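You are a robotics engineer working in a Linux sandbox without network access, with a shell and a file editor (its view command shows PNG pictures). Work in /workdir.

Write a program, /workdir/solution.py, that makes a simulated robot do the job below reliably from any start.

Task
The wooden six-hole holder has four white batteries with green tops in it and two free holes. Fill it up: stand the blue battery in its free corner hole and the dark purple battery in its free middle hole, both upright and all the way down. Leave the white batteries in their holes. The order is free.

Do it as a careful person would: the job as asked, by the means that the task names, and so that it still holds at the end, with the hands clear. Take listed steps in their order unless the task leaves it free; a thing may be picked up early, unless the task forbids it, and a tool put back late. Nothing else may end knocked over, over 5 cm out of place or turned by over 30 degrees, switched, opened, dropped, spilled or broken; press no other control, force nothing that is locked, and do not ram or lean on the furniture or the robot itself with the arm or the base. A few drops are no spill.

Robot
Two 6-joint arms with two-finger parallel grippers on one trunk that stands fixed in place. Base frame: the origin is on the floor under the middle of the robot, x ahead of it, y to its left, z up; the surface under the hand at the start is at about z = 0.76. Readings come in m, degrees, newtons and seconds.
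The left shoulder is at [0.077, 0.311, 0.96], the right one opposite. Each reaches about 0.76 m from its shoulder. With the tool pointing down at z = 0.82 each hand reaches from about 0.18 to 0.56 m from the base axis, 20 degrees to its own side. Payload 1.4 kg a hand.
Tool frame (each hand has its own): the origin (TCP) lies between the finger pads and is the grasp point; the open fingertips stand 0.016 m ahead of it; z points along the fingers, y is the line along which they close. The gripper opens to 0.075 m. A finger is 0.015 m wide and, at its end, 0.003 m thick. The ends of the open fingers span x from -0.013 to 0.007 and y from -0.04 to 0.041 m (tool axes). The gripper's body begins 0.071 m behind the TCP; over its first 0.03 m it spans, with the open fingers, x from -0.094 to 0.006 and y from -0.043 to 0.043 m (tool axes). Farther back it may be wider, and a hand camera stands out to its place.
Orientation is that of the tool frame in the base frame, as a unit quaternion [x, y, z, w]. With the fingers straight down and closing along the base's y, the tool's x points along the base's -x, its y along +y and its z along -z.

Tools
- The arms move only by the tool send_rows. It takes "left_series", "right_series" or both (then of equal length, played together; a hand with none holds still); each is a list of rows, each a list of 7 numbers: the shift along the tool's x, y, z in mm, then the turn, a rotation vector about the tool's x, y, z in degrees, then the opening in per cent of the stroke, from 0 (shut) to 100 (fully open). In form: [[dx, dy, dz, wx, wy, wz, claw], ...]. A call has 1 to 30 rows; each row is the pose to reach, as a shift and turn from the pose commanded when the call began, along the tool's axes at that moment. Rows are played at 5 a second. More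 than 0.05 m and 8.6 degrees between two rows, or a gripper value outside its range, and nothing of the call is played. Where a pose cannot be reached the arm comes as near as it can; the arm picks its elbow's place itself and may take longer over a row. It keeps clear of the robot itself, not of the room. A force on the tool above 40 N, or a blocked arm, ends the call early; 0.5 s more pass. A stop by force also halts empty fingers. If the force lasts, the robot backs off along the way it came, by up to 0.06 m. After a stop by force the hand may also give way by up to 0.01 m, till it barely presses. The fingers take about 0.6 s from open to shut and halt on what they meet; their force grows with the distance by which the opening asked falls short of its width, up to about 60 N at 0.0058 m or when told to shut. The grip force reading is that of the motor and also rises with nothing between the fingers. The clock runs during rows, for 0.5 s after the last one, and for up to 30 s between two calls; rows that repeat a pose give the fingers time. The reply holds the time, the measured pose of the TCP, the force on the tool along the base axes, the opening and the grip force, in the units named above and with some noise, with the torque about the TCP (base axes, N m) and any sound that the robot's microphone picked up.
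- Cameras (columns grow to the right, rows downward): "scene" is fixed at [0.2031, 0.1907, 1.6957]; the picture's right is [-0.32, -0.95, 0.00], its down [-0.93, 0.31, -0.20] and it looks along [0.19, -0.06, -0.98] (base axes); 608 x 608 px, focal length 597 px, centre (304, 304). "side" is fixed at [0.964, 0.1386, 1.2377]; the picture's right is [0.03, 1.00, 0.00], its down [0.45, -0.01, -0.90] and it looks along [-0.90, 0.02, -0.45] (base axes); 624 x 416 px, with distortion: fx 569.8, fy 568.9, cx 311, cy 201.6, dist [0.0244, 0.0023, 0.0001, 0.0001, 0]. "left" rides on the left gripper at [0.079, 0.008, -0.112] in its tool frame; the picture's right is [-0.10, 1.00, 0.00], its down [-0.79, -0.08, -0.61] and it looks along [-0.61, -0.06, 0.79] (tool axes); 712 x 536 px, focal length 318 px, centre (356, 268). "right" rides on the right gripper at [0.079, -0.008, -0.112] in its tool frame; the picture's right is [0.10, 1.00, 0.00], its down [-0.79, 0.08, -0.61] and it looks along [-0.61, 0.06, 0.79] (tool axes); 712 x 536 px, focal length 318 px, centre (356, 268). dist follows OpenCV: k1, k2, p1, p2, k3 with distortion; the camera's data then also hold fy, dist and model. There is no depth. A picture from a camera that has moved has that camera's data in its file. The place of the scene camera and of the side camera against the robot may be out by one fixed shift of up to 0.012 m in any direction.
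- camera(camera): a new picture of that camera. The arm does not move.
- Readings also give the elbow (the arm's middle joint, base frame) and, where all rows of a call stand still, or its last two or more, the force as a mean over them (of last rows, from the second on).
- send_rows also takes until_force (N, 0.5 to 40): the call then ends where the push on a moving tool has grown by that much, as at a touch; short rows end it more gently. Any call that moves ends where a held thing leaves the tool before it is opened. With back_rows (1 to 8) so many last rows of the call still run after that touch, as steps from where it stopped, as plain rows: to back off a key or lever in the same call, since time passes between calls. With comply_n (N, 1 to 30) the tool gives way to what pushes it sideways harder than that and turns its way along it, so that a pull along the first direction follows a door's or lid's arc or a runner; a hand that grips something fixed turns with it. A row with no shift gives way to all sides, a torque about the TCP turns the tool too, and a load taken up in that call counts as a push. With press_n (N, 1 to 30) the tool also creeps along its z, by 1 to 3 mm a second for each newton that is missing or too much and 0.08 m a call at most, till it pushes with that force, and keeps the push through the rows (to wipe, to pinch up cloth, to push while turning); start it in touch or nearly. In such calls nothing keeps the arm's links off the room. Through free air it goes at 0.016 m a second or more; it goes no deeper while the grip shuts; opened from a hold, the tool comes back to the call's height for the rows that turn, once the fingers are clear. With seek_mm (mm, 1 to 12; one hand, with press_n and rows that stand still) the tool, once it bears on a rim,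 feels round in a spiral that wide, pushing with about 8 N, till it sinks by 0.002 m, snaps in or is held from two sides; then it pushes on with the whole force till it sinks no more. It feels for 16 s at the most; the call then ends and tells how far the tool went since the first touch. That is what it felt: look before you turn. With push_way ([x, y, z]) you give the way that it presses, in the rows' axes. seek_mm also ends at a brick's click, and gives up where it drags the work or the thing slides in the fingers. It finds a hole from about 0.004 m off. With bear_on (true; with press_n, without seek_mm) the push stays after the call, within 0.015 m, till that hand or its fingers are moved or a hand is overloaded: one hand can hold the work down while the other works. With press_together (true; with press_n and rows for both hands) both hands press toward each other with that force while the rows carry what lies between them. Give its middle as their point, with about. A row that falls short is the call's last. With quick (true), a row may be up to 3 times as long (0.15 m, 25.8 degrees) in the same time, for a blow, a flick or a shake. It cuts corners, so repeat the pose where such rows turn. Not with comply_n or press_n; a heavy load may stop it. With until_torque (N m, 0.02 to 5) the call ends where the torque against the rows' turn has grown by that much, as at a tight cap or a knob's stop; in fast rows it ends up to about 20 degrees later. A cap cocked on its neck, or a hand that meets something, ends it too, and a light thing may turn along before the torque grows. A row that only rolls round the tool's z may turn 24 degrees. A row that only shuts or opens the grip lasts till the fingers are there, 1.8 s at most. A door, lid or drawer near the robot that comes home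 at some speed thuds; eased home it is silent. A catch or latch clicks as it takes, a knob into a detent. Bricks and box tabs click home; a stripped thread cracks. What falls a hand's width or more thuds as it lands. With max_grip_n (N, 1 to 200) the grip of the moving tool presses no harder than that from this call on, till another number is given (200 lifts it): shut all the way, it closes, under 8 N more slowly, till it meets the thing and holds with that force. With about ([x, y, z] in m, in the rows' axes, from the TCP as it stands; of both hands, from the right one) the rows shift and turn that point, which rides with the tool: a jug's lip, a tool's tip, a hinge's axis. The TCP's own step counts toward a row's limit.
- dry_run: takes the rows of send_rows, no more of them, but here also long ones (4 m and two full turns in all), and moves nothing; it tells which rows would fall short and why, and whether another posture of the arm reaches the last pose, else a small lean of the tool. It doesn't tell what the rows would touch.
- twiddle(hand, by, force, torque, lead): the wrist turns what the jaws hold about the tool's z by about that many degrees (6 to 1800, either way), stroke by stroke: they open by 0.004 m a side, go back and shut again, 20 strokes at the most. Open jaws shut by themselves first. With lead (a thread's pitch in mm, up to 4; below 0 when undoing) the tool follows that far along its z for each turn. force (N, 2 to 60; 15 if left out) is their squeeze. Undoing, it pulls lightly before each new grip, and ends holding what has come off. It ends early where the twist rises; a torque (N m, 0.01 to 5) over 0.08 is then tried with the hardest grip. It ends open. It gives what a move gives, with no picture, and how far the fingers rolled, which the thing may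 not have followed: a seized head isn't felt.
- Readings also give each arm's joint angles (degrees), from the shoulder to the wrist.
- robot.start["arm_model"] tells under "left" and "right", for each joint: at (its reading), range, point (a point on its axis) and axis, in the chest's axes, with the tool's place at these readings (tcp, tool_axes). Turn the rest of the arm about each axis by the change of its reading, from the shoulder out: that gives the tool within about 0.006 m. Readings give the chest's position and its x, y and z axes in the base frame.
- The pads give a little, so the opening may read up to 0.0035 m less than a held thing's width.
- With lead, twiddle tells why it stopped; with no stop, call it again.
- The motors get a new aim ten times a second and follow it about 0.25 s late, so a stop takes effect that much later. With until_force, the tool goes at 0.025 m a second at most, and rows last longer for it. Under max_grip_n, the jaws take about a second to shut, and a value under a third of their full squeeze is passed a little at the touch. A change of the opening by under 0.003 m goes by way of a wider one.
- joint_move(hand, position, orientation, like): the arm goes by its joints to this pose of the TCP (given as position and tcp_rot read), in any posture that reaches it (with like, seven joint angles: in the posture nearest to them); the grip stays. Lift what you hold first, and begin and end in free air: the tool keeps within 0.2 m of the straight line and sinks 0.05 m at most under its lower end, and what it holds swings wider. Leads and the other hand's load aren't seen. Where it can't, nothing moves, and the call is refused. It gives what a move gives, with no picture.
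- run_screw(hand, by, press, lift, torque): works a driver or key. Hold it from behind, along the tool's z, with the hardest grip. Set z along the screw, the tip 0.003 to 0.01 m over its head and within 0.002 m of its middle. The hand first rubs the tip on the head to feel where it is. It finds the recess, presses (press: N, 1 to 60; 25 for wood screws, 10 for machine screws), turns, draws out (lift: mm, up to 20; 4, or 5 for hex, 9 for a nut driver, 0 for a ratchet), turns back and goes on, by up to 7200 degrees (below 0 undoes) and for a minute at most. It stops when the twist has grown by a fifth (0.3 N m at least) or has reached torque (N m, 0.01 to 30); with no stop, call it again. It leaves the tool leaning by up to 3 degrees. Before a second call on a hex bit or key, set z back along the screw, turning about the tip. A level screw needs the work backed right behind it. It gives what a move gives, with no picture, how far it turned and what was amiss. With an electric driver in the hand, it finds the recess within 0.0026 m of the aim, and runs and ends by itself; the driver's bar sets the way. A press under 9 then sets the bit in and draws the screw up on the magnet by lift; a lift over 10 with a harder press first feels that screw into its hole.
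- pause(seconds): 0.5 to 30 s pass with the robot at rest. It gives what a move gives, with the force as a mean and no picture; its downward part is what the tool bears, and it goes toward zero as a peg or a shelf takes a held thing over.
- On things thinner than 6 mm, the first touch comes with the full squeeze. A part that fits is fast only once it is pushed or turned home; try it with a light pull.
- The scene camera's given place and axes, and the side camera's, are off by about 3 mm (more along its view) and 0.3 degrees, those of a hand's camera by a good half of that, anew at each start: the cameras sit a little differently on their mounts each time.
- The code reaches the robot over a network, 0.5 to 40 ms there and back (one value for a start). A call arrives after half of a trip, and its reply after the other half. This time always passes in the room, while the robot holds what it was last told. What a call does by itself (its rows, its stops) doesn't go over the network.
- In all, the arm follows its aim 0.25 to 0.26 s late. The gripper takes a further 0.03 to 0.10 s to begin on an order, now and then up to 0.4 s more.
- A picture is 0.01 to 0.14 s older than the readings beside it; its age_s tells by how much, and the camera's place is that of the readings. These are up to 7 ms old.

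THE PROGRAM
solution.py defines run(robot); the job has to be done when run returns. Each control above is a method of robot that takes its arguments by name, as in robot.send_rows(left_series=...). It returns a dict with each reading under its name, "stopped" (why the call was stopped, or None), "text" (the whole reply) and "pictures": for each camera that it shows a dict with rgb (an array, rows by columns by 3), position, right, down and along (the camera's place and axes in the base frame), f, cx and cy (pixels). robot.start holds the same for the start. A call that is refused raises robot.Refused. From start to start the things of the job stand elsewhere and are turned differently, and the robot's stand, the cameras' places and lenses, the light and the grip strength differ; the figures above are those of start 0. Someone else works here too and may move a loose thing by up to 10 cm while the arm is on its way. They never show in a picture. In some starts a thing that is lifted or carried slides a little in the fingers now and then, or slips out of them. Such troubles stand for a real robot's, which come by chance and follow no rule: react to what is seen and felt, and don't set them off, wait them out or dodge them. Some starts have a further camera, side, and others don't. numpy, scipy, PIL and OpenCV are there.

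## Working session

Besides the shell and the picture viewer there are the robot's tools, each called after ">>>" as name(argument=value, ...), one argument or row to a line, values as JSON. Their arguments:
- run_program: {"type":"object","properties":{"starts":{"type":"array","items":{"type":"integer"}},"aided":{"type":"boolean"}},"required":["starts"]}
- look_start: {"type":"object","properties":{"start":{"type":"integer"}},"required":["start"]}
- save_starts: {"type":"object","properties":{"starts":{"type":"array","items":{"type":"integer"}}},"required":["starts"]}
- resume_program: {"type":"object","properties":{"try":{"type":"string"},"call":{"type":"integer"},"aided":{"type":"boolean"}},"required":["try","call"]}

Start 0 reads:
time_s: 0.0
left_position: [0.2583, 0.4648, 1.0024]
left_tcp_rot: [-0.002, 1.0, 0.006, 0.0]
left_contact_force: [0.6, -0.3, 0.1]
left_wrist_torque: [-0.02, 0.0, 0.04]
left_width: 0.075
left_grip_force: 0.0
left_joint angles: [-34.0, 4.4, 0.0, 95.0, 80.3, 90.5, -33.8]
left_elbow: [0.093, 0.322, 1.2231]
right_position: [0.3036, -0.136, 0.9672]
right_tcp_rot: [-0.002, 1.0, 0.003, -0.001]
right_contact_force: [-1.0, 0.5, -0.7]
right_wrist_torque: [0.03, -0.03, -0.01]
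right_width: 0.075
right_grip_force: 0.1
right_joint angles: [29.5, 12.8, 0.0, 93.3, 73.8, 89.6, 29.3]
right_elbow: [0.128, -0.2608, 1.217]
chest position: [0.0, -0.0, 0.9601]
chest axes: [[1.0, 0.0, 0.0], [0.0, 1.0, 0.0], [0.0, 0.0, 1.0]]
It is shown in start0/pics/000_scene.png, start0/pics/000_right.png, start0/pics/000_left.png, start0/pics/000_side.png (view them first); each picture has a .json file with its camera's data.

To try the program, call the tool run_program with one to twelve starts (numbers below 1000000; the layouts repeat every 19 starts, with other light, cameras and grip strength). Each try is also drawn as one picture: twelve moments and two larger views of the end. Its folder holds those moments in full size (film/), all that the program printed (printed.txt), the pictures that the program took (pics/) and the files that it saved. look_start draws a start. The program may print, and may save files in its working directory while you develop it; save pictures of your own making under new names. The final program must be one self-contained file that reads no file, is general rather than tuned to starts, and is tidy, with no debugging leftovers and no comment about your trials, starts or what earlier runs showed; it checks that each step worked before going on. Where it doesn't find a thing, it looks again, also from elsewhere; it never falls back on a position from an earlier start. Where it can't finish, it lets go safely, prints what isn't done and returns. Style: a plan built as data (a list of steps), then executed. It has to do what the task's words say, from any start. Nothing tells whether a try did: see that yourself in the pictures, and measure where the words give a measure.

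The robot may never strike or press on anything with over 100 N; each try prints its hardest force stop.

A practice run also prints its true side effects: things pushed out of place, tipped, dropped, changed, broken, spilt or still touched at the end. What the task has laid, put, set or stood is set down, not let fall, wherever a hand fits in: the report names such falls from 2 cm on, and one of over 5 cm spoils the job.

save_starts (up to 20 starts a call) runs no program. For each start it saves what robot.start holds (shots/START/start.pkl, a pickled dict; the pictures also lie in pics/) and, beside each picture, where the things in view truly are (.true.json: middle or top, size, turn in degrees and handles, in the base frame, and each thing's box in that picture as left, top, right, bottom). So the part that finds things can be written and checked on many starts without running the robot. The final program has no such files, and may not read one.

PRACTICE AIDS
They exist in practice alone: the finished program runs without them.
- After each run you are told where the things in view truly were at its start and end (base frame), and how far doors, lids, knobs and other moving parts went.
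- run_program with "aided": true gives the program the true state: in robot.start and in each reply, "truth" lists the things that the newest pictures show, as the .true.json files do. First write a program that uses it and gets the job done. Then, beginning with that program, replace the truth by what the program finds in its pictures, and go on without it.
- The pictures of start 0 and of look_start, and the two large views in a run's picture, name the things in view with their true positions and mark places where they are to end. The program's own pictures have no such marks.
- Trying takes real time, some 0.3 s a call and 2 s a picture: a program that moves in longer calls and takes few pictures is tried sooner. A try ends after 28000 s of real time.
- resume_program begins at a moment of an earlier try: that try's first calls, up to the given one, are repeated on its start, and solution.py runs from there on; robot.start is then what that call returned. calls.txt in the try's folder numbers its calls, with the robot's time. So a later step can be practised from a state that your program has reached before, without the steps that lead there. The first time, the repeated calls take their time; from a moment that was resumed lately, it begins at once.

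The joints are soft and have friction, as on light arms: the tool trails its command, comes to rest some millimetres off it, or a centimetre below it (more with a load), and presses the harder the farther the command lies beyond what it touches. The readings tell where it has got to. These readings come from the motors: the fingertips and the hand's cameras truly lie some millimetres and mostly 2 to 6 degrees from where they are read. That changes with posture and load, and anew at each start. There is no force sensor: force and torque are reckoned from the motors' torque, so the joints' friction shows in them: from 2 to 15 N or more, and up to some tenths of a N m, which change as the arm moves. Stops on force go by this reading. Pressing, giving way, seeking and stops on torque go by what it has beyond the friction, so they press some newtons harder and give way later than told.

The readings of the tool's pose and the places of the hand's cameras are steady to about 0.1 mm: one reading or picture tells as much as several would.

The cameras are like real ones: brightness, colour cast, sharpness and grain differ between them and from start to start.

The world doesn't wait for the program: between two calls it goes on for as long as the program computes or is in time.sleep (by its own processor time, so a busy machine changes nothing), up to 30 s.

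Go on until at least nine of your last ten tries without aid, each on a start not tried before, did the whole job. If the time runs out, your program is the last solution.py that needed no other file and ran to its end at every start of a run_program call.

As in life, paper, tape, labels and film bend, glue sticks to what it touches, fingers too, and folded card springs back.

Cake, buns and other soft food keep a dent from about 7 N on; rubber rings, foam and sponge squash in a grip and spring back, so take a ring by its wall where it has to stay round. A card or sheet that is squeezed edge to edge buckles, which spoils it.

```bash
cd /workdir; ls -laR . | head -50; cat start0/pics/*.json; nproc; free -g; python3 -c "import cv2, numpy, scipy; print(cv2.__version__, numpy.__version__, scipy.__version__)"
```

```text
.:
total 16
drwxr-xr-x  4 agent agent 4096 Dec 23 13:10 .
drwxr-xr-x 22 root  root  4096 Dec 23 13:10 ..
drwxr-xr-x  2 agent agent 4096 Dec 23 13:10 pics
drwxr-xr-x  3 agent agent 4096 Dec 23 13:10 start0

./pics:
total 8
drwxr-xr-x 2 agent agent 4096 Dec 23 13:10 .
drwxr-xr-x 4 agent agent 4096 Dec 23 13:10 ..

./start0:
total 12
drwxr-xr-x 3 agent agent 4096 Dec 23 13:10 .
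drwxr-xr-x 4 agent agent 4096 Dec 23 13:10 ..
drwxr-xr-x 2 agent agent 4096 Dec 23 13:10 pics

./start0/pics:
total 1920
drwxr-xr-x 2 agent agent   4096 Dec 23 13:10 .
drwxr-xr-x 3 agent agent   4096 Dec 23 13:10 ..
-rw-r--r-- 1 agent agent    198 Jan  1  1970 000_left.json
-rw-r--r-- 1 agent agent 485659 Jan  1  1970 000_left.png
-rw-r--r-- 1 agent agent    198 Jan  1  1970 000_right.json
-rw-r--r-- 1 agent agent 492102 Jan  1  1970 000_right.png
-rw-r--r-- 1 agent agent    198 Jan  1  1970 000_scene.json
-rw-r--r-- 1 agent agent 558130 Jan  1  1970 000_scene.png
-rw-r--r-- 1 agent agent    272 Jan  1  1970 000_side.json
-rw-r--r-- 1 agent agent 397089 Jan  1  1970 000_side.png
{"position": [0.1789, 0.4715, 1.1152], "right": [0.094, 0.9955, 0.0109], "down": [0.7868, -0.0809, 0.6119], "along": [0.6101, -0.0489, -0.7909], "f": 318.3, "cx": 356.0, "cy": 268.0, "age_s": 0.096}{"position": [0.2243, -0.1451, 1.0791], "right": [-0.1005, 0.9949, 0.0074], "down": [0.7874, 0.075, 0.6119], "along": [0.6082, 0.0674, -0.7909], "f": 318.3, "cx": 356.0, "cy": 268.0, "age_s": 0.094}{"position": [0.2031, 0.1907, 1.6957], "right": [-0.3188, -0.9478, 0.0], "down": [-0.9284, 0.3122, -0.2015], "along": [0.191, -0.0642, -0.9795], "f": 597.4, "cx": 304.0, "cy": 304.0, "age_s": 0.094}{"position": [0.964, 0.1386, 1.2377], "right": [0.0275, 0.9996, 0.0], "down": [0.4452, -0.0122, -0.8953], "along": [-0.895, 0.0246, -0.4454], "f": 569.8, "cx": 311.0, "cy": 201.6, "fy": 568.9, "dist": [0.0244, 0.0023, 0.0001, 0.0001, 0], "model": "radial", "age_s": 0.096}2
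               total        used        free      shared  buff/cache   available
Mem:               3           0           3           0           0           3
Swap:              0           0           0
4.12.0 2.3.5 1.16.1
```

View /workdir/start0/pics/000_scene.png

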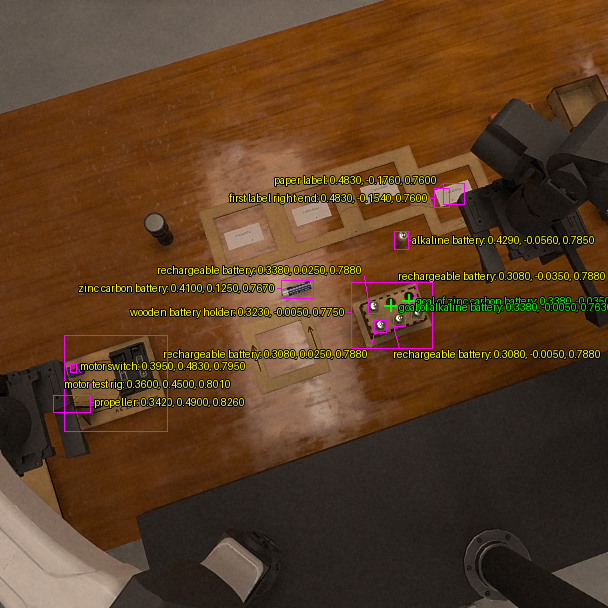

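View /workdir/start0/pics/000_right.png

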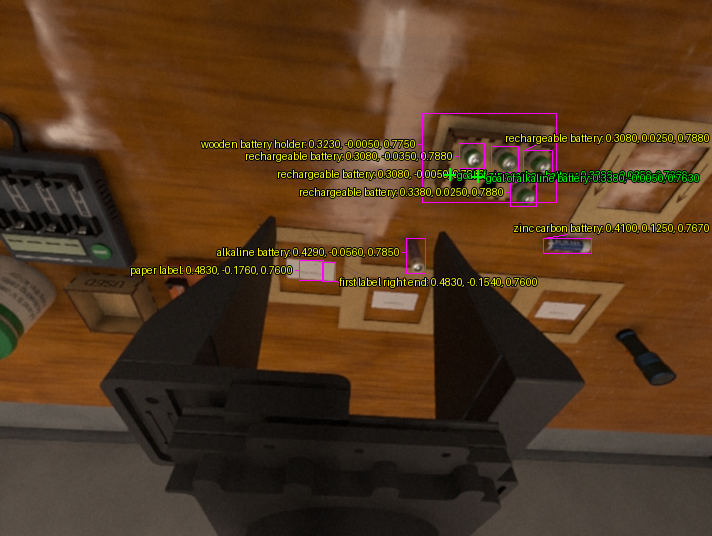

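View /workdir/start0/pics/000_left.png

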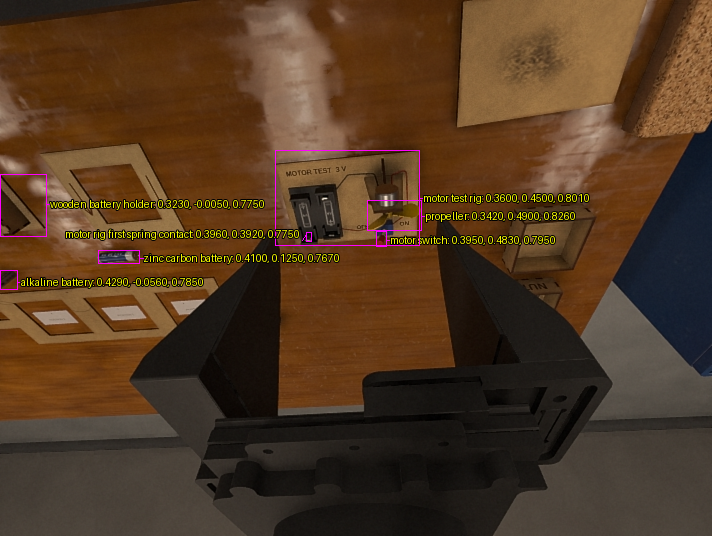

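View /workdir/start0/pics/000_side.png

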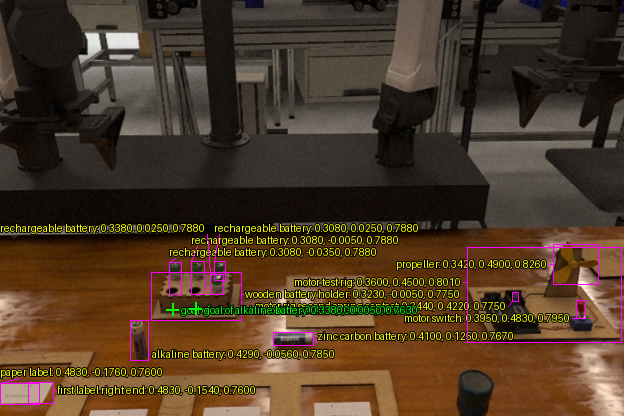

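>>> save_starts(
  starts=[0,1,2,3,4,5,6,7,8,9,10,11,12,13,14,15,16,17,18,19],
)

```text
shots/0: start.pkl, pics/000_scene.true.json, pics/000_right.true.json, pics/000_left.true.json, pics/000_side.true.json
shots/1: start.pkl, pics/000_scene.true.json, pics/000_right.true.json, pics/000_left.true.json, pics/000_side.true.json
shots/2: start.pkl, pics/000_scene.true.json, pics/000_right.true.json, pics/000_left.true.json, pics/000_side.true.json
shots/3: start.pkl, pics/000_scene.true.json, pics/000_right.true.json, pics/000_left.true.json, pics/000_side.true.json
shots/4: start.pkl, pics/000_scene.true.json, pics/000_right.true.json, pics/000_left.true.json, pics/000_side.true.json
shots/5: start.pkl, pics/000_scene.true.json, pics/000_right.true.json, pics/000_left.true.json, pics/000_side.true.json
shots/6: start.pkl, pics/000_scene.true.json, pics/000_right.true.json, pics/000_left.true.json, pics/000_side.true.json
shots/7: start.pkl, pics/000_scene.true.json, pics/000_right.true.json, pics/000_left.true.json, pics/000_side.true.json
shots/8: start.pkl, pics/000_scene.true.json, pics/000_right.true.json, pics/000_left.true.json, pics/000_side.true.json
shots/9: start.pkl, pics/000_scene.true.json, pics/000_right.true.json, pics/000_left.true.json, pics/000_side.true.json
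shots/10: start.pkl, pics/000_scene.true.json, pics/000_right.true.json, pics/000_left.true.json, pics/000_side.true.json
shots/11: start.pkl, pics/000_scene.true.json, pics/000_right.true.json, pics/000_left.true.json, pics/000_side.true.json
shots/12: start.pkl, pics/000_scene.true.json, pics/000_right.true.json, pics/000_left.true.json, pics/000_side.true.json
shots/13: start.pkl, pics/000_scene.true.json, pics/000_right.true.json, pics/000_left.true.json, pics/000_side.true.json
shots/14: start.pkl, pics/000_scene.true.json, pics/000_right.true.json, pics/000_left.true.json, pics/000_side.true.json
shots/15: start.pkl, pics/000_scene.true.json, pics/000_right.true.json, pics/000_left.true.json, pics/000_side.true.json
shots/16: start.pkl, pics/000_scene.true.json, pics/000_right.true.json, pics/000_left.true.json, pics/000_side.true.json
shots/17: start.pkl, pics/000_scene.true.json, pics/000_right.true.json, pics/000_left.true.json, pics/000_side.true.json
shots/18: start.pkl, pics/000_scene.true.json, pics/000_right.true.json, pics/000_left.true.json, pics/000_side.true.json
shots/19: start.pkl, pics/000_scene.true.json, pics/000_right.true.json, pics/000_left.true.json, pics/000_side.true.json
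```

```bash
cd /workdir; ls shots/0 shots/0/pics; cat shots/0/pics/000_scene.true.json; python3 -c "
import pickle
s=pickle.load(open('shots/0/start.pkl','rb'))
for k,v in s.items():
    if k=='pictures':
        for c,p in v.items(): print(c,{a:(b if a!='rgb' else b.shape) for a,b in p.items()})
    else: print(k,':',v)
"
```

```text
shots/0:
pics
start.pkl

shots/0/pics:
000_left.json
000_left.png
000_left.true.json
000_right.json
000_right.png
000_right.true.json
000_scene.json
000_scene.png
000_scene.true.json
000_side.json
000_side.png
000_side.true.json
{"time_s": 0.0, "things": [{"name": "zinc carbon battery", "centre": [0.41, 0.125, 0.767], "size": [0.014, 0.014, 0.05], "yaw": -180.0, "tilt": 90, "foot_top_z": [0.759, 0.775], "box": [281, 280, 313, 298]}, {"name": "wooden battery holder front left hole", "top": [0.338, -0.035, 0.763], "size": [0.016, 0.016], "yaw": 90.0}, {"name": "alkaline battery", "centre": [0.429, -0.056, 0.785], "size": [0.014, 0.014, 0.05], "yaw": -150.0, "tilt": 0, "foot_top_z": [0.76, 0.81], "box": [394, 231, 408, 249]}, {"name": "wooden battery holder front middle hole", "top": [0.338, -0.005, 0.763], "size": [0.016, 0.016], "yaw": 90.0}, {"name": "propeller", "centre": [0.342, 0.49, 0.826], "moves": "turns", "axis": [-1.0, 0.0, 0.0], "pivot": [0.342, 0.49, 0.826], "now": -0.0, "shut_open": [0.0, 360.0], "box": [53, 395, 90, 412]}, {"name": "rechargeable battery", "centre": [0.308, -0.035, 0.788], "size": [0.014, 0.014, 0.05], "yaw": 90.0, "tilt": 0, "foot_top_z": [0.763, 0.813], "box": [411, 307, 423, 319]}, {"name": "rechargeable battery", "centre": [0.308, -0.005, 0.788], "size": [0.014, 0.014, 0.05], "yaw": 90.0, "tilt": 0, "foot_top_z": [0.763, 0.813], "box": [393, 313, 405, 326]}, {"name": "wooden battery holder", "centre": [0.323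, -0.005, 0.775], "size": [0.11, 0.075, 0.03], "yaw": 90.0, "tilt": 0, "foot_top_z": [0.76, 0.79], "box": [351, 282, 432, 348]}, {"name": "rechargeable battery", "centre": [0.308, 0.025, 0.788], "size": [0.014, 0.014, 0.05], "yaw": 90.0, "tilt": 0, "foot_top_z": [0.763, 0.813], "box": [374, 320, 386, 332]}, {"name": "rechargeable battery", "centre": [0.338, 0.025, 0.788], "size": [0.014, 0.014, 0.05], "yaw": 90.0, "tilt": 0, "foot_top_z": [0.763, 0.813], "box": [368, 301, 379, 313]}, {"name": "motor rig second spring contact", "centre": [0.344, 0.422, 0.775], "moves": "slides", "axis": [-1.0, 0.0, 0.0], "now": -0.0, "shut_open": [0.0, 0.004]}, {"name": "motor switch", "centre": [0.395, 0.483, 0.795], "handles": [[0.395, 0.482, 0.799]], "moves": "turns", "axis": [-1.0, 0.0, 0.0], "pivot": [0.395, 0.488, 0.78], "now": -0.0, "shut_open": [0.0, 34.0], "box": [70, 364, 76, 372]}, {"name": "motor test rig", "centre": [0.36, 0.45, 0.801], "size": [0.16, 0.11, 0.083], "yaw": 90.0, "tilt": 0, "foot_top_z": [0.76, 0.843], "box": [64, 335, 167, 431]}, {"name": "motor rig first spring contact", "centre": [0.396, 0.392, 0.775], "moves": "slides", "axis": [1.0, 0.0, 0.0], "now": -0.0, "shut_open": [0.0, 0.004]}, {"name": "first label right end", "centre": [0.483, -0.154, 0.76], "moves": "turns", "axis": [1.0, 0.0, 0.0], "pivot": [0.483, -0.161, 0.76], "now": -0.0, "shut_open": [-150.0, 150.0], "box": [434, 188, 449, 207]}, {"name": "paper label", "centre": [0.483, -0.176, 0.76], "size": [0.03, 0.03, 0.0], "yaw": 90.0, "tilt": 0, "foot_top_z": [0.76, 0.76], "box": [443, 183, 464, 204]}]}stopped : None
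text : time_s: 0.0
left_position: [0.2583, 0.4648, 1.0024]
left_tcp_rot: [-0.002, 1.0, 0.006, 0.0]
left_contact_force: [0.6, -0.3, 0.1]
left_wrist_torque: [-0.02, 0.0, 0.04]
left_width: 0.075
left_grip_force: 0.0
left_joint angles: [-34.0, 4.4, 0.0, 95.0, 80.3, 90.5, -33.8]
left_elbow: [0.093, 0.322, 1.2231]
right_position: [0.3036, -0.136, 0.9672]
right_tcp_rot: [-0.002, 1.0, 0.003, -0.001]
right_contact_force: [-1.0, 0.5, -0.7]
right_wrist_torque: [0.03, -0.03, -0.01]
right_width: 0.075
right_grip_force: 0.1
right_joint angles: [29.5, 12.8, 0.0, 93.3, 73.8, 89.6, 29.3]
right_elbow: [0.128, -0.2608, 1.217]
chest position: [0.0, -0.0, 0.9601]
chest axes: [[1.0, 0.0, 0.0], [0.0, 1.0, 0.0], [0.0, 0.0, 1.0]]
time_s : 0.0
left_position : [0.2583, 0.4648, 1.0024]
left_tcp_rot : [-0.002, 1.0, 0.006, 0.0]
left_contact_force : [0.6, -0.3, 0.1]
left_wrist_torque : [-0.02, 0.0, 0.04]
left_width : 0.075
left_grip_force : 0.0
left_joint angles : [-34.0, 4.4, 0.0, 95.0, 80.3, 90.5, -33.8]
left_elbow : [0.093, 0.322, 1.2231]
right_position : [0.3036, -0.136, 0.9672]
right_tcp_rot : [-0.002, 1.0, 0.003, -0.001]
right_contact_force : [-1.0, 0.5, -0.7]
right_wrist_torque : [0.03, -0.03, -0.01]
right_width : 0.075
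right_grip_force : 0.1
right_joint angles : [29.5, 12.8, 0.0, 93.3, 73.8, 89.6, 29.3]
right_elbow : [0.128, -0.2608, 1.217]
chest position : [0.0, -0.0, 0.9601]
chest axes : [[1.0, 0.0, 0.0], [0.0, 1.0, 0.0], [0.0, 0.0, 1.0]]
scene {'position': array([0.2031, 0.1907, 1.6957]), 'right': array([-0.3188, -0.9478,  0.    ]), 'down': array([-0.9284,  0.3122, -0.2015]), 'along': array([ 0.191 , -0.0642, -0.9795]), 'f': 597.4, 'cx': 304.0, 'cy': 304.0, 'age_s': 0.094, 'rgb': (608, 608, 3)}
right {'position': array([ 0.2243, -0.1451,  1.0791]), 'right': array([-0.1005,  0.9949,  0.0074]), 'down': array([0.7874, 0.075 , 0.6119]), 'along': array([ 0.6082,  0.0674, -0.7909]), 'f': 318.3, 'cx': 356.0, 'cy': 268.0, 'age_s': 0.094, 'rgb': (536, 712, 3)}
left {'position': array([0.1789, 0.4715, 1.1152]), 'right': array([0.094 , 0.9955, 0.0109]), 'down': array([ 0.7868, -0.0809,  0.6119]), 'along': array([ 0.6101, -0.0489, -0.7909]), 'f': 318.3, 'cx': 356.0, 'cy': 268.0, 'age_s': 0.096, 'rgb': (536, 712, 3)}
side {'position': array([0.964 , 0.1386, 1.2377]), 'right': array([0.0275, 0.9996, 0.    ]), 'down': array([ 0.4452, -0.0122, -0.8953]), 'along': array([-0.895 ,  0.0246, -0.4454]), 'f': 569.8, 'cx': 311.0, 'cy': 201.6, 'fy': 568.9, 'dist': array([0.0244, 0.0023, 0.0001, 0.0001, 0.    ]), 'model': 'radial', 'age_s': 0.096, 'rgb': (416, 624, 3)}
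arm_model : {'left': {'at': [-33.95, 4.36, 0.0, 94.99, 80.26, 90.54, -33.78], 'range': [[-148.0, 173.0], [-88.0, 118.0], [0.0, 0.0], [2.0, 175.0], [-88.0, 88.0], [2.0, 178.0], [-118.0, 118.0]], 'point': [[0.06, 0.3, -0.0409], [0.0766, 0.3111, 0.0], [0.0766, 0.3111, 0.0], [0.0933, 0.3224, 0.2632], [0.3019, 0.4628, 0.2826], [0.335, 0.4852, 0.2089], [0.3023, 0.4635, 0.1733]], 'axis': [[0.0, 0.0, -1.0], [-0.5585, 0.8295, 0.0], [0.0, 0.0, 0.0], [-0.5585, 0.8295, 0.0], [-0.5585, 0.8295, 0.0], [0.8295, 0.5585, 0.0068], [-0.0003, -0.0116, 0.9999]], 'slides': [False, False, False, False, False, False, False], 'tcp': [0.2583, 0.4649, 0.0423], 'tool_axes': [[-1.0, -0.0031, -0.0004], [-0.0031, 0.9999, 0.0116], [0.0003, 0.0116, -0.9999]]}, 'right': {'at': [29.5, 12.78, 0.0, 93.29, 73.78, 89.59, 29.34], 'range': [[-148.0, 173.0], [-88.0, 118.0], [0.0, 0.0], [2.0, 175.0], [-88.0, 88.0], [2.0, 178.0], [-118.0, 118.0]], 'point': [[0.06, -0.3, -0.0409], [0.0774, -0.2901, 0.0], [0.0774, -0.2901, 0.0], [0.1282, -0.2614, 0.2575], [0.3476, -0.1373, 0.2473], [0.3822, -0.1178, 0.1734], [0.3477, -0.1369, 0.138]], 'axis': [[0.0, 0.0, 1.0], [-0.4924, 0.8704, 0.0], [0.0, 0.0, 0.0], [-0.4924, 0.8704, 0.0], [-0.4924, 0.8704, 0.0], [-0.8704, -0.4924, -0.0026], [-0.0013, 0.0076, -1.0]], 'slides': [False, False, False, False, False, False, False], 'tcp': [0.3036, -0.1361, 0.0071], 'tool_axes': [[-1.0, -0.0027, 0.0013], [-0.0027, 1.0, 0.0076], [-0.0013, 0.0076, -1.0]]}}
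```

```bash
cd /workdir; cat > summ.py <<'E'
import json,pickle,glob,sys
import numpy as np
def things(i):
    d={}
    L=[]
    for f in glob.glob(f'shots/{i}/pics/*.true.json'):
        for t in json.load(open(f))['things']:
            key=(t['name'],tuple(t.get('centre',t.get('top'))))
            if key not in d: d[key]=t
    return list(d.values())
if __name__=='__main__':
  for i in map(int,sys.argv[1:]):
    s=pickle.load(open(f'shots/{i}/start.pkl','rb'))
    print('==',i,list(s['pictures']),s['left_position'],s['right_position'],s['right_tcp_rot'],s['chest position'],s['pictures']['scene']['position'],s['pictures']['scene']['f'],s['pictures']['scene']['rgb'].shape,s['pictures']['right']['f'])
    for t in things(i):
        if any(k in t['name'] for k in ['zinc','alka','holder']):
            print('   ',t['name'],t.get('centre',t.get('top')),t.get('size'),t.get('yaw'),t.get('tilt'))
    print('    others:',[(t['name'],t.get('centre')) for t in things(i) if not any(k in t['name'] for k in ['zinc','alka','holder','recharge','motor r','motor sw','propel','label'])])
E
python3 summ.py $(seq 0 19)
```

```text
== 0 ['scene', 'right', 'left', 'side'] [0.2583, 0.4648, 1.0024] [0.3036, -0.136, 0.9672] [-0.002, 1.0, 0.003, -0.001] [0.0, -0.0, 0.9601] [0.2031 0.1907 1.6957] 597.4 (608, 608, 3) 318.3
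    zinc carbon battery [0.41, 0.125, 0.767] [0.014, 0.014, 0.05] -180.0 90
    wooden battery holder front left hole [0.338, -0.035, 0.763] [0.016, 0.016] 90.0 None
    alkaline battery [0.429, -0.056, 0.785] [0.014, 0.014, 0.05] -150.0 0
    wooden battery holder front middle hole [0.338, -0.005, 0.763] [0.016, 0.016] 90.0 None
    wooden battery holder [0.323, -0.005, 0.775] [0.11, 0.075, 0.03] 90.0 0
    others: [('motor test rig', [0.36, 0.45, 0.801])]
== 1 ['scene', 'right', 'left', 'side'] [0.3125, 0.1228, 0.9671] [0.2928, -0.1593, 0.998] [-0.001, 1.0, 0.002, 0.0] [0.0002, -0.0, 0.9601] [0.1983 0.0211 1.6219] 835.2 (608, 608, 3) 318.3
    zinc carbon battery [0.41, 0.075, 0.767] [0.014, 0.014, 0.05] -180.0 90
    wooden battery holder front left hole [0.338, -0.085, 0.763] [0.016, 0.016] 90.0 None
    alkaline battery [0.404, -0.121, 0.785] [0.014, 0.014, 0.05] -148.0 0
    wooden battery holder front middle hole [0.338, -0.055, 0.763] [0.016, 0.016] 90.0 None
    wooden battery holder [0.323, -0.055, 0.775] [0.11, 0.075, 0.03] 90.0 0
    others: [('square wooden frame', [0.326, 0.123, 0.761]), ('torch head', [0.56, 0.25, 0.821])]
== 2 ['scene', 'right', 'left', 'side'] [0.2773, 0.4463, 0.9678] [0.2908, -0.1637, 1.0273] [-0.001, 1.0, 0.004, 0.001] [-0.0001, -0.0001, 0.9602] [0.266  0.2031 1.6983] 835.2 (608, 608, 3) 318.3
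    zinc carbon battery [0.41, 0.075, 0.767] [0.014, 0.014, 0.05] -180.0 90
    wooden battery holder front left hole [0.338, -0.085, 0.763] [0.016, 0.016] 90.0 None
    alkaline battery [0.406, -0.063, 0.785] [0.014, 0.014, 0.05] -121.0 0
    wooden battery holder front middle hole [0.338, -0.055, 0.763] [0.016, 0.016] 90.0 None
    wooden battery holder [0.323, -0.055, 0.775] [0.11, 0.075, 0.03] 90.0 0
    others: [('motor test rig', [0.36, 0.4, 0.801]), ('wooden panel', [0.23, 0.59, 0.763]), ('small wooden box', [0.43, 0.64, 0.776])]
== 3 ['scene', 'right', 'left', 'side'] [0.2845, 0.4329, 1.0109] [0.3611, -0.2639, 0.9671] [0.0, 1.0, 0.004, -0.002] [-0.0001, -0.0001, 0.96] [0.219  0.1534 1.7324] 523.8 (608, 608, 3) 318.3
    zinc carbon battery [0.41, 0.075, 0.767] [0.014, 0.014, 0.05] -180.0 90
    wooden battery holder front left hole [0.338, -0.085, 0.763] [0.016, 0.016] 90.0 None
    alkaline battery [0.428, -0.154, 0.785] [0.014, 0.014, 0.05] 150.0 0
    wooden battery holder front middle hole [0.338, -0.055, 0.763] [0.016, 0.016] 90.0 None
    others: [('motor test rig', [0.36, 0.4, 0.801]), ('charger fourth spring contact', [0.422, -0.455, 0.793]), ('tester button', [0.539, -0.345, 0.781]), ('charger start button', [0.456, -0.455, 0.787])]
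== 4 ['scene', 'right', 'left', 'side'] [0.2697, 0.4515, 0.9955] [0.3082, -0.1284, 0.9673] [-0.002, 1.0, 0.004, 0.004] [-0.0, -0.0, 0.9599] [0.2707 0.0875 1.682 ] 490.0 (608, 608, 3) 318.3
    zinc carbon battery [0.41, 0.075, 0.767] [0.014, 0.014, 0.05] -180.0 90
    wooden battery holder front left hole [0.338, -0.085, 0.763] [0.016, 0.016] 90.0 None
    alkaline battery [0.439, -0.009, 0.785] [0.014, 0.014, 0.05] 77.0 0
    wooden battery holder front middle hole [0.338, -0.055, 0.763] [0.016, 0.016] 90.0 None
    wooden battery holder [0.323, -0.055, 0.775] [0.11, 0.075, 0.03] 90.0 0
    others: [('motor test rig', [0.36, 0.4, 0.801]), ('wooden panel', [0.23, 0.59, 0.763])]
== 5 ['scene', 'right', 'left', 'side'] [0.3449, 0.1905, 0.9673] [0.3141, -0.1074, 0.9669] [-0.002, 1.0, 0.001, -0.004] [-0.0001, 0.0002, 0.9601] [0.2511 0.1073 1.6276] 835.2 (608, 608, 3) 318.3
    zinc carbon battery [0.41, 0.125, 0.767] [0.014, 0.014, 0.05] -180.0 90
    wooden battery holder front left hole [0.338, -0.035, 0.763] [0.016, 0.016] 90.0 None
    alkaline battery [0.403, -0.076, 0.785] [0.014, 0.014, 0.05] -16.0 0
    wooden battery holder front middle hole [0.338, -0.005, 0.763] [0.016, 0.016] 90.0 None
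    wooden battery holder [0.323, -0.005, 0.775] [0.11, 0.075, 0.03] 90.0 0
    others: [('square wooden frame', [0.326, 0.173, 0.761]), ('torch head', [0.56, 0.3, 0.821])]
== 6 ['scene', 'right', 'left', 'side'] [0.3205, 0.0887, 0.9678] [0.3468, -0.1901, 0.9669] [-0.001, 1.0, -0.003, 0.002] [-0.0001, -0.0, 0.9598] [ 0.2255 -0.1811  1.6215] 835.2 (608, 608, 3) 318.3
    zinc carbon battery [0.41, 0.075, 0.767] [0.014, 0.014, 0.05] -180.0 90
    wooden battery holder front left hole [0.338, -0.085, 0.763] [0.016, 0.016] 90.0 None
    alkaline battery [0.32, -0.144, 0.785] [0.014, 0.014, 0.05] -24.0 0
    wooden battery holder front middle hole [0.338, -0.055, 0.763] [0.016, 0.016] 90.0 None
    wooden battery holder [0.323, -0.055, 0.775] [0.11, 0.075, 0.03] 90.0 0
    others: [('square wooden frame', [0.326, 0.123, 0.761])]
== 7 ['scene', 'right', 'left', 'side'] [0.2786, 0.4405, 1.0209] [0.2999, -0.1447, 1.012] [-0.002, 1.0, 0.003, -0.001] [0.0001, -0.0, 0.9601] [0.2921 0.2143 1.7273] 835.2 (608, 608, 3) 318.3
    zinc carbon battery [0.46, 0.075, 0.767] [0.014, 0.014, 0.05] -180.0 90
    wooden battery holder front left hole [0.388, -0.085, 0.763] [0.016, 0.016] 90.0 None
    alkaline battery [0.47, -0.118, 0.785] [0.014, 0.014, 0.05] 10.0 0
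    wooden battery holder front middle hole [0.388, -0.055, 0.763] [0.016, 0.016] 90.0 None
    wooden battery holder [0.373, -0.055, 0.775] [0.11, 0.075, 0.03] 90.0 0
    others: [('motor test rig', [0.41, 0.4, 0.801]), ('wooden panel', [0.28, 0.59, 0.763])]
== 8 ['scene', 'right', 'left', 'side'] [0.3366, 0.2072, 0.9677] [0.3198, -0.0927, 0.9675] [-0.002, 1.0, 0.003, 0.0] [0.0, -0.0, 0.9598] [ 0.133  -0.1666  1.5575] 835.2 (608, 608, 3) 318.3
    zinc carbon battery [0.41, 0.125, 0.767] [0.014, 0.014, 0.05] -180.0 90
    wooden battery holder front left hole [0.338, -0.035, 0.763] [0.016, 0.016] 90.0 None
    alkaline battery [0.378, 0.082, 0.785] [0.014, 0.014, 0.05] -163.0 0
    wooden battery holder front middle hole [0.338, -0.005, 0.763] [0.016, 0.016] 90.0 None
    wooden battery holder [0.323, -0.005, 0.775] [0.11, 0.075, 0.03] 90.0 0
    others: [('square wooden frame', [0.326, 0.173, 0.761]), ('torch head', [0.56, 0.3, 0.821])]
== 9 ['scene', 'right', 'left', 'side'] [0.2771, 0.4409, 1.0101] [0.2865, -0.1708, 1.0248] [0.0, 1.0, 0.003, 0.0] [0.0001, 0.0, 0.9599] [ 0.0831 -0.0359  1.6551] 550.0 (608, 608, 3) 318.3
    zinc carbon battery [0.46, 0.075, 0.767] [0.014, 0.014, 0.05] -180.0 90
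    wooden battery holder front left hole [0.388, -0.085, 0.763] [0.016, 0.016] 90.0 None
    alkaline battery [0.473, -0.107, 0.785] [0.014, 0.014, 0.05] -44.0 0
    wooden battery holder front middle hole [0.388, -0.055, 0.763] [0.016, 0.016] 90.0 None
    wooden battery holder [0.373, -0.055, 0.775] [0.11, 0.075, 0.03] 90.0 0
    others: [('motor test rig', [0.41, 0.4, 0.801]), ('wooden panel', [0.28, 0.59, 0.763])]
== 10 ['scene', 'right', 'left', 'side'] [0.2986, 0.1492, 0.9675] [0.305, -0.132, 0.9674] [-0.002, 1.0, 0.004, -0.001] [-0.0001, 0.0001, 0.9601] [ 0.2179 -0.0417  1.6301] 835.2 (608, 608, 3) 318.3
    zinc carbon battery [0.41, 0.125, 0.767] [0.014, 0.014, 0.05] -180.0 90
    wooden battery holder front left hole [0.338, -0.035, 0.763] [0.016, 0.016] 90.0 None
    alkaline battery [0.389, -0.036, 0.785] [0.014, 0.014, 0.05] -136.0 0
    wooden battery holder front middle hole [0.338, -0.005, 0.763] [0.016, 0.016] 90.0 None
    wooden battery holder [0.323, -0.005, 0.775] [0.11, 0.075, 0.03] 90.0 0
    others: [('square wooden frame', [0.326, 0.173, 0.761])]
== 11 ['scene', 'right', 'left', 'side'] [0.3019, 0.1417, 0.9672] [0.3112, -0.119, 0.9675] [0.0, 1.0, 0.003, 0.0] [0.0001, 0.0, 0.9599] [0.0706 0.0782 1.5884] 835.2 (608, 608, 3) 318.3
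    zinc carbon battery [0.41, 0.075, 0.767] [0.014, 0.014, 0.05] -180.0 90
    wooden battery holder front left hole [0.338, -0.085, 0.763] [0.016, 0.016] 90.0 None
    alkaline battery [0.452, 0.044, 0.785] [0.014, 0.014, 0.05] -179.0 0
    wooden battery holder front middle hole [0.338, -0.055, 0.763] [0.016, 0.016] 90.0 None
    wooden battery holder [0.323, -0.055, 0.775] [0.11, 0.075, 0.03] 90.0 0
    others: [('square wooden frame', [0.326, 0.123, 0.761]), ('long wooden template', [0.504, -0.05, 0.761])]
== 12 ['scene', 'right', 'left', 'side'] [0.2841, 0.4321, 1.017] [0.3448, -0.1914, 0.9672] [0.0, 1.0, 0.004, 0.002] [0.0, -0.0001, 0.96] [0.5419 0.0093 1.636 ] 835.2 (608, 608, 3) 318.3
    zinc carbon battery [0.41, 0.075, 0.767] [0.014, 0.014, 0.05] -180.0 90
    wooden battery holder front left hole [0.338, -0.085, 0.763] [0.016, 0.016] 90.0 None
    alkaline battery [0.335, -0.137, 0.785] [0.014, 0.014, 0.05] -11.0 0
    wooden battery holder front middle hole [0.338, -0.055, 0.763] [0.016, 0.016] 90.0 None
    wooden battery holder [0.323, -0.055, 0.775] [0.11, 0.075, 0.03] 90.0 0
    others: [('motor test rig', [0.36, 0.4, 0.801])]
== 13 ['scene', 'right', 'left', 'side'] [0.2992, 0.4075, 0.9879] [0.3478, -0.2548, 0.967] [0.0, 1.0, -0.004, 0.003] [-0.0001, -0.0001, 0.96] [0.2985 0.2468 1.7119] 835.2 (608, 608, 3) 318.3
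    zinc carbon battery [0.46, 0.025, 0.767] [0.014, 0.014, 0.05] -180.0 90
    wooden battery holder front left hole [0.388, -0.135, 0.763] [0.016, 0.016] 90.0 None
    alkaline battery [0.407, -0.219, 0.785] [0.014, 0.014, 0.05] 149.0 0
    wooden battery holder front middle hole [0.388, -0.105, 0.763] [0.016, 0.016] 90.0 None
    wooden battery holder [0.373, -0.105, 0.775] [0.11, 0.075, 0.03] 90.0 0
    others: [('motor test rig', [0.41, 0.35, 0.801]), ('wooden panel', [0.28, 0.54, 0.763])]
== 14 ['scene', 'right', 'left', 'side'] [0.2794, 0.4383, 1.0042] [0.2993, -0.1478, 0.9918] [0.001, 1.0, 0.001, -0.002] [-0.0001, 0.0001, 0.9601] [0.5633 0.2559 1.6878] 835.2 (608, 608, 3) 318.3
    zinc carbon battery [0.46, 0.075, 0.767] [0.014, 0.014, 0.05] -180.0 90
    wooden battery holder front left hole [0.388, -0.085, 0.763] [0.016, 0.016] 90.0 None
    alkaline battery [0.47, -0.131, 0.785] [0.014, 0.014, 0.05] -175.0 0
    wooden battery holder front middle hole [0.388, -0.055, 0.763] [0.016, 0.016] 90.0 None
    wooden battery holder [0.373, -0.055, 0.775] [0.11, 0.075, 0.03] 90.0 0
    others: [('motor test rig', [0.41, 0.4, 0.801]), ('wooden panel', [0.28, 0.59, 0.763])]
== 15 ['scene', 'right', 'left', 'side'] [0.282, 0.4362, 0.9916] [0.2967, -0.152, 0.9669] [0.0, 1.0, 0.003, -0.001] [-0.0, 0.0001, 0.9599] [ 0.4556 -0.0221  1.686 ] 646.3 (608, 608, 3) 318.3
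    zinc carbon battery [0.41, 0.075, 0.767] [0.014, 0.014, 0.05] -180.0 90
    wooden battery holder front left hole [0.338, -0.085, 0.763] [0.016, 0.016] 90.0 None
    alkaline battery [0.404, -0.131, 0.785] [0.014, 0.014, 0.05] 111.0 0
    wooden battery holder front middle hole [0.338, -0.055, 0.763] [0.016, 0.016] 90.0 None
    wooden battery holder [0.323, -0.055, 0.775] [0.11, 0.075, 0.03] 90.0 0
    others: [('motor test rig', [0.36, 0.4, 0.801]), ('wooden panel', [0.23, 0.59, 0.763])]
== 16 ['scene', 'right', 'left', 'side'] [0.3072, 0.1283, 0.9675] [0.2643, -0.0715, 1.0188] [-0.002, 1.0, 0.001, 0.004] [-0.0001, -0.0001, 0.9601] [0.144  0.0248 1.6046] 755.1 (608, 608, 3) 318.3
    zinc carbon battery [0.41, 0.125, 0.767] [0.014, 0.014, 0.05] -180.0 90
    wooden battery holder front left hole [0.338, -0.035, 0.763] [0.016, 0.016] 90.0 None
    alkaline battery [0.444, 0.047, 0.785] [0.014, 0.014, 0.05] -113.0 0
    wooden battery holder front middle hole [0.338, -0.005, 0.763] [0.016, 0.016] 90.0 None
    wooden battery holder [0.323, -0.005, 0.775] [0.11, 0.075, 0.03] 90.0 0
    others: [('square wooden frame', [0.326, 0.173, 0.761])]
== 17 ['scene', 'right', 'left', 'side'] [0.347, 0.1884, 0.9685] [0.3503, -0.1835, 0.9672] [0.001, 1.0, -0.003, 0.002] [0.0, 0.0, 0.9602] [ 0.4368 -0.1746  1.5837] 825.1 (608, 608, 3) 318.3
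    zinc carbon battery [0.41, 0.125, 0.767] [0.014, 0.014, 0.05] -180.0 90
    wooden battery holder front left hole [0.338, -0.035, 0.763] [0.016, 0.016] 90.0 None
    alkaline battery [0.417, -0.075, 0.785] [0.014, 0.014, 0.05] -141.0 0
    wooden battery holder front middle hole [0.338, -0.005, 0.763] [0.016, 0.016] 90.0 None
    wooden battery holder [0.323, -0.005, 0.775] [0.11, 0.075, 0.03] 90.0 0
    others: [('square wooden frame', [0.326, 0.173, 0.761])]
== 18 ['scene', 'right', 'left', 'side'] [0.2646, 0.4591, 1.0161] [0.3083, -0.1272, 0.9676] [-0.001, 1.0, 0.005, 0.003] [-0.0, -0.0, 0.9599] [0.2887 0.3581 1.6897] 835.2 (608, 608, 3) 318.3
    zinc carbon battery [0.41, 0.125, 0.767] [0.014, 0.014, 0.05] -180.0 90
    wooden battery holder front left hole [0.338, -0.035, 0.763] [0.016, 0.016] 90.0 None
    alkaline battery [0.379, -0.106, 0.785] [0.014, 0.014, 0.05] -131.0 0
    wooden battery holder front middle hole [0.338, -0.005, 0.763] [0.016, 0.016] 90.0 None
    wooden battery holder [0.323, -0.005, 0.775] [0.11, 0.075, 0.03] 90.0 0
    others: [('motor test rig', [0.36, 0.45, 0.801])]
== 19 ['scene', 'right', 'left', 'side'] [0.3086, 0.1246, 0.9669] [0.3194, -0.0997, 0.9672] [-0.002, 1.0, -0.001, 0.004] [0.0001, 0.0002, 0.96] [0.3854 0.1482 1.9605] 835.2 (608, 608, 3) 318.3
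    zinc carbon battery [0.41, 0.125, 0.767] [0.014, 0.014, 0.05] -180.0 90
    wooden battery holder front left hole [0.338, -0.035, 0.763] [0.016, 0.016] 90.0 None
    alkaline battery [0.429, -0.056, 0.785] [0.014, 0.014, 0.05] -150.0 0
    wooden battery holder front middle hole [0.338, -0.005, 0.763] [0.016, 0.016] 90.0 None
    wooden battery holder [0.323, -0.005, 0.775] [0.11, 0.075, 0.03] 90.0 0
    others: [('square wooden frame', [0.326, 0.173, 0.761])]
```

```bash
cd /workdir; mkdir -p v; cat > mont.py <<'E'
import pickle,cv2,numpy as np,sys
def mont(ims,cols,fn,scale=1):
    h=max(i.shape[0] for i in ims); w=max(i.shape[1] for i in ims)
    rows=(len(ims)+cols-1)//cols
    M=np.zeros((rows*h,cols*w,3),np.uint8)
    for k,i in enumerate(ims):
        M[k//cols*h:k//cols*h+i.shape[0],k%cols*w:k%cols*w+i.shape[1]]=i
    if scale!=1: M=cv2.resize(M,None,fx=scale,fy=scale,interpolation=cv2.INTER_AREA if scale<1 else cv2.INTER_CUBIC)
    cv2.imwrite(fn,M[...,::-1])
if __name__=='__main__':
    S=[pickle.load(open(f'shots/{i}/start.pkl','rb')) for i in range(20)]
    for k in range(0,18,6):
        mont([s['pictures']['scene']['rgb'] for s in S[k:k+6]],3,f'v/scene{k}.png')
E
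python3 mont.py
```

```text
(no output)
```

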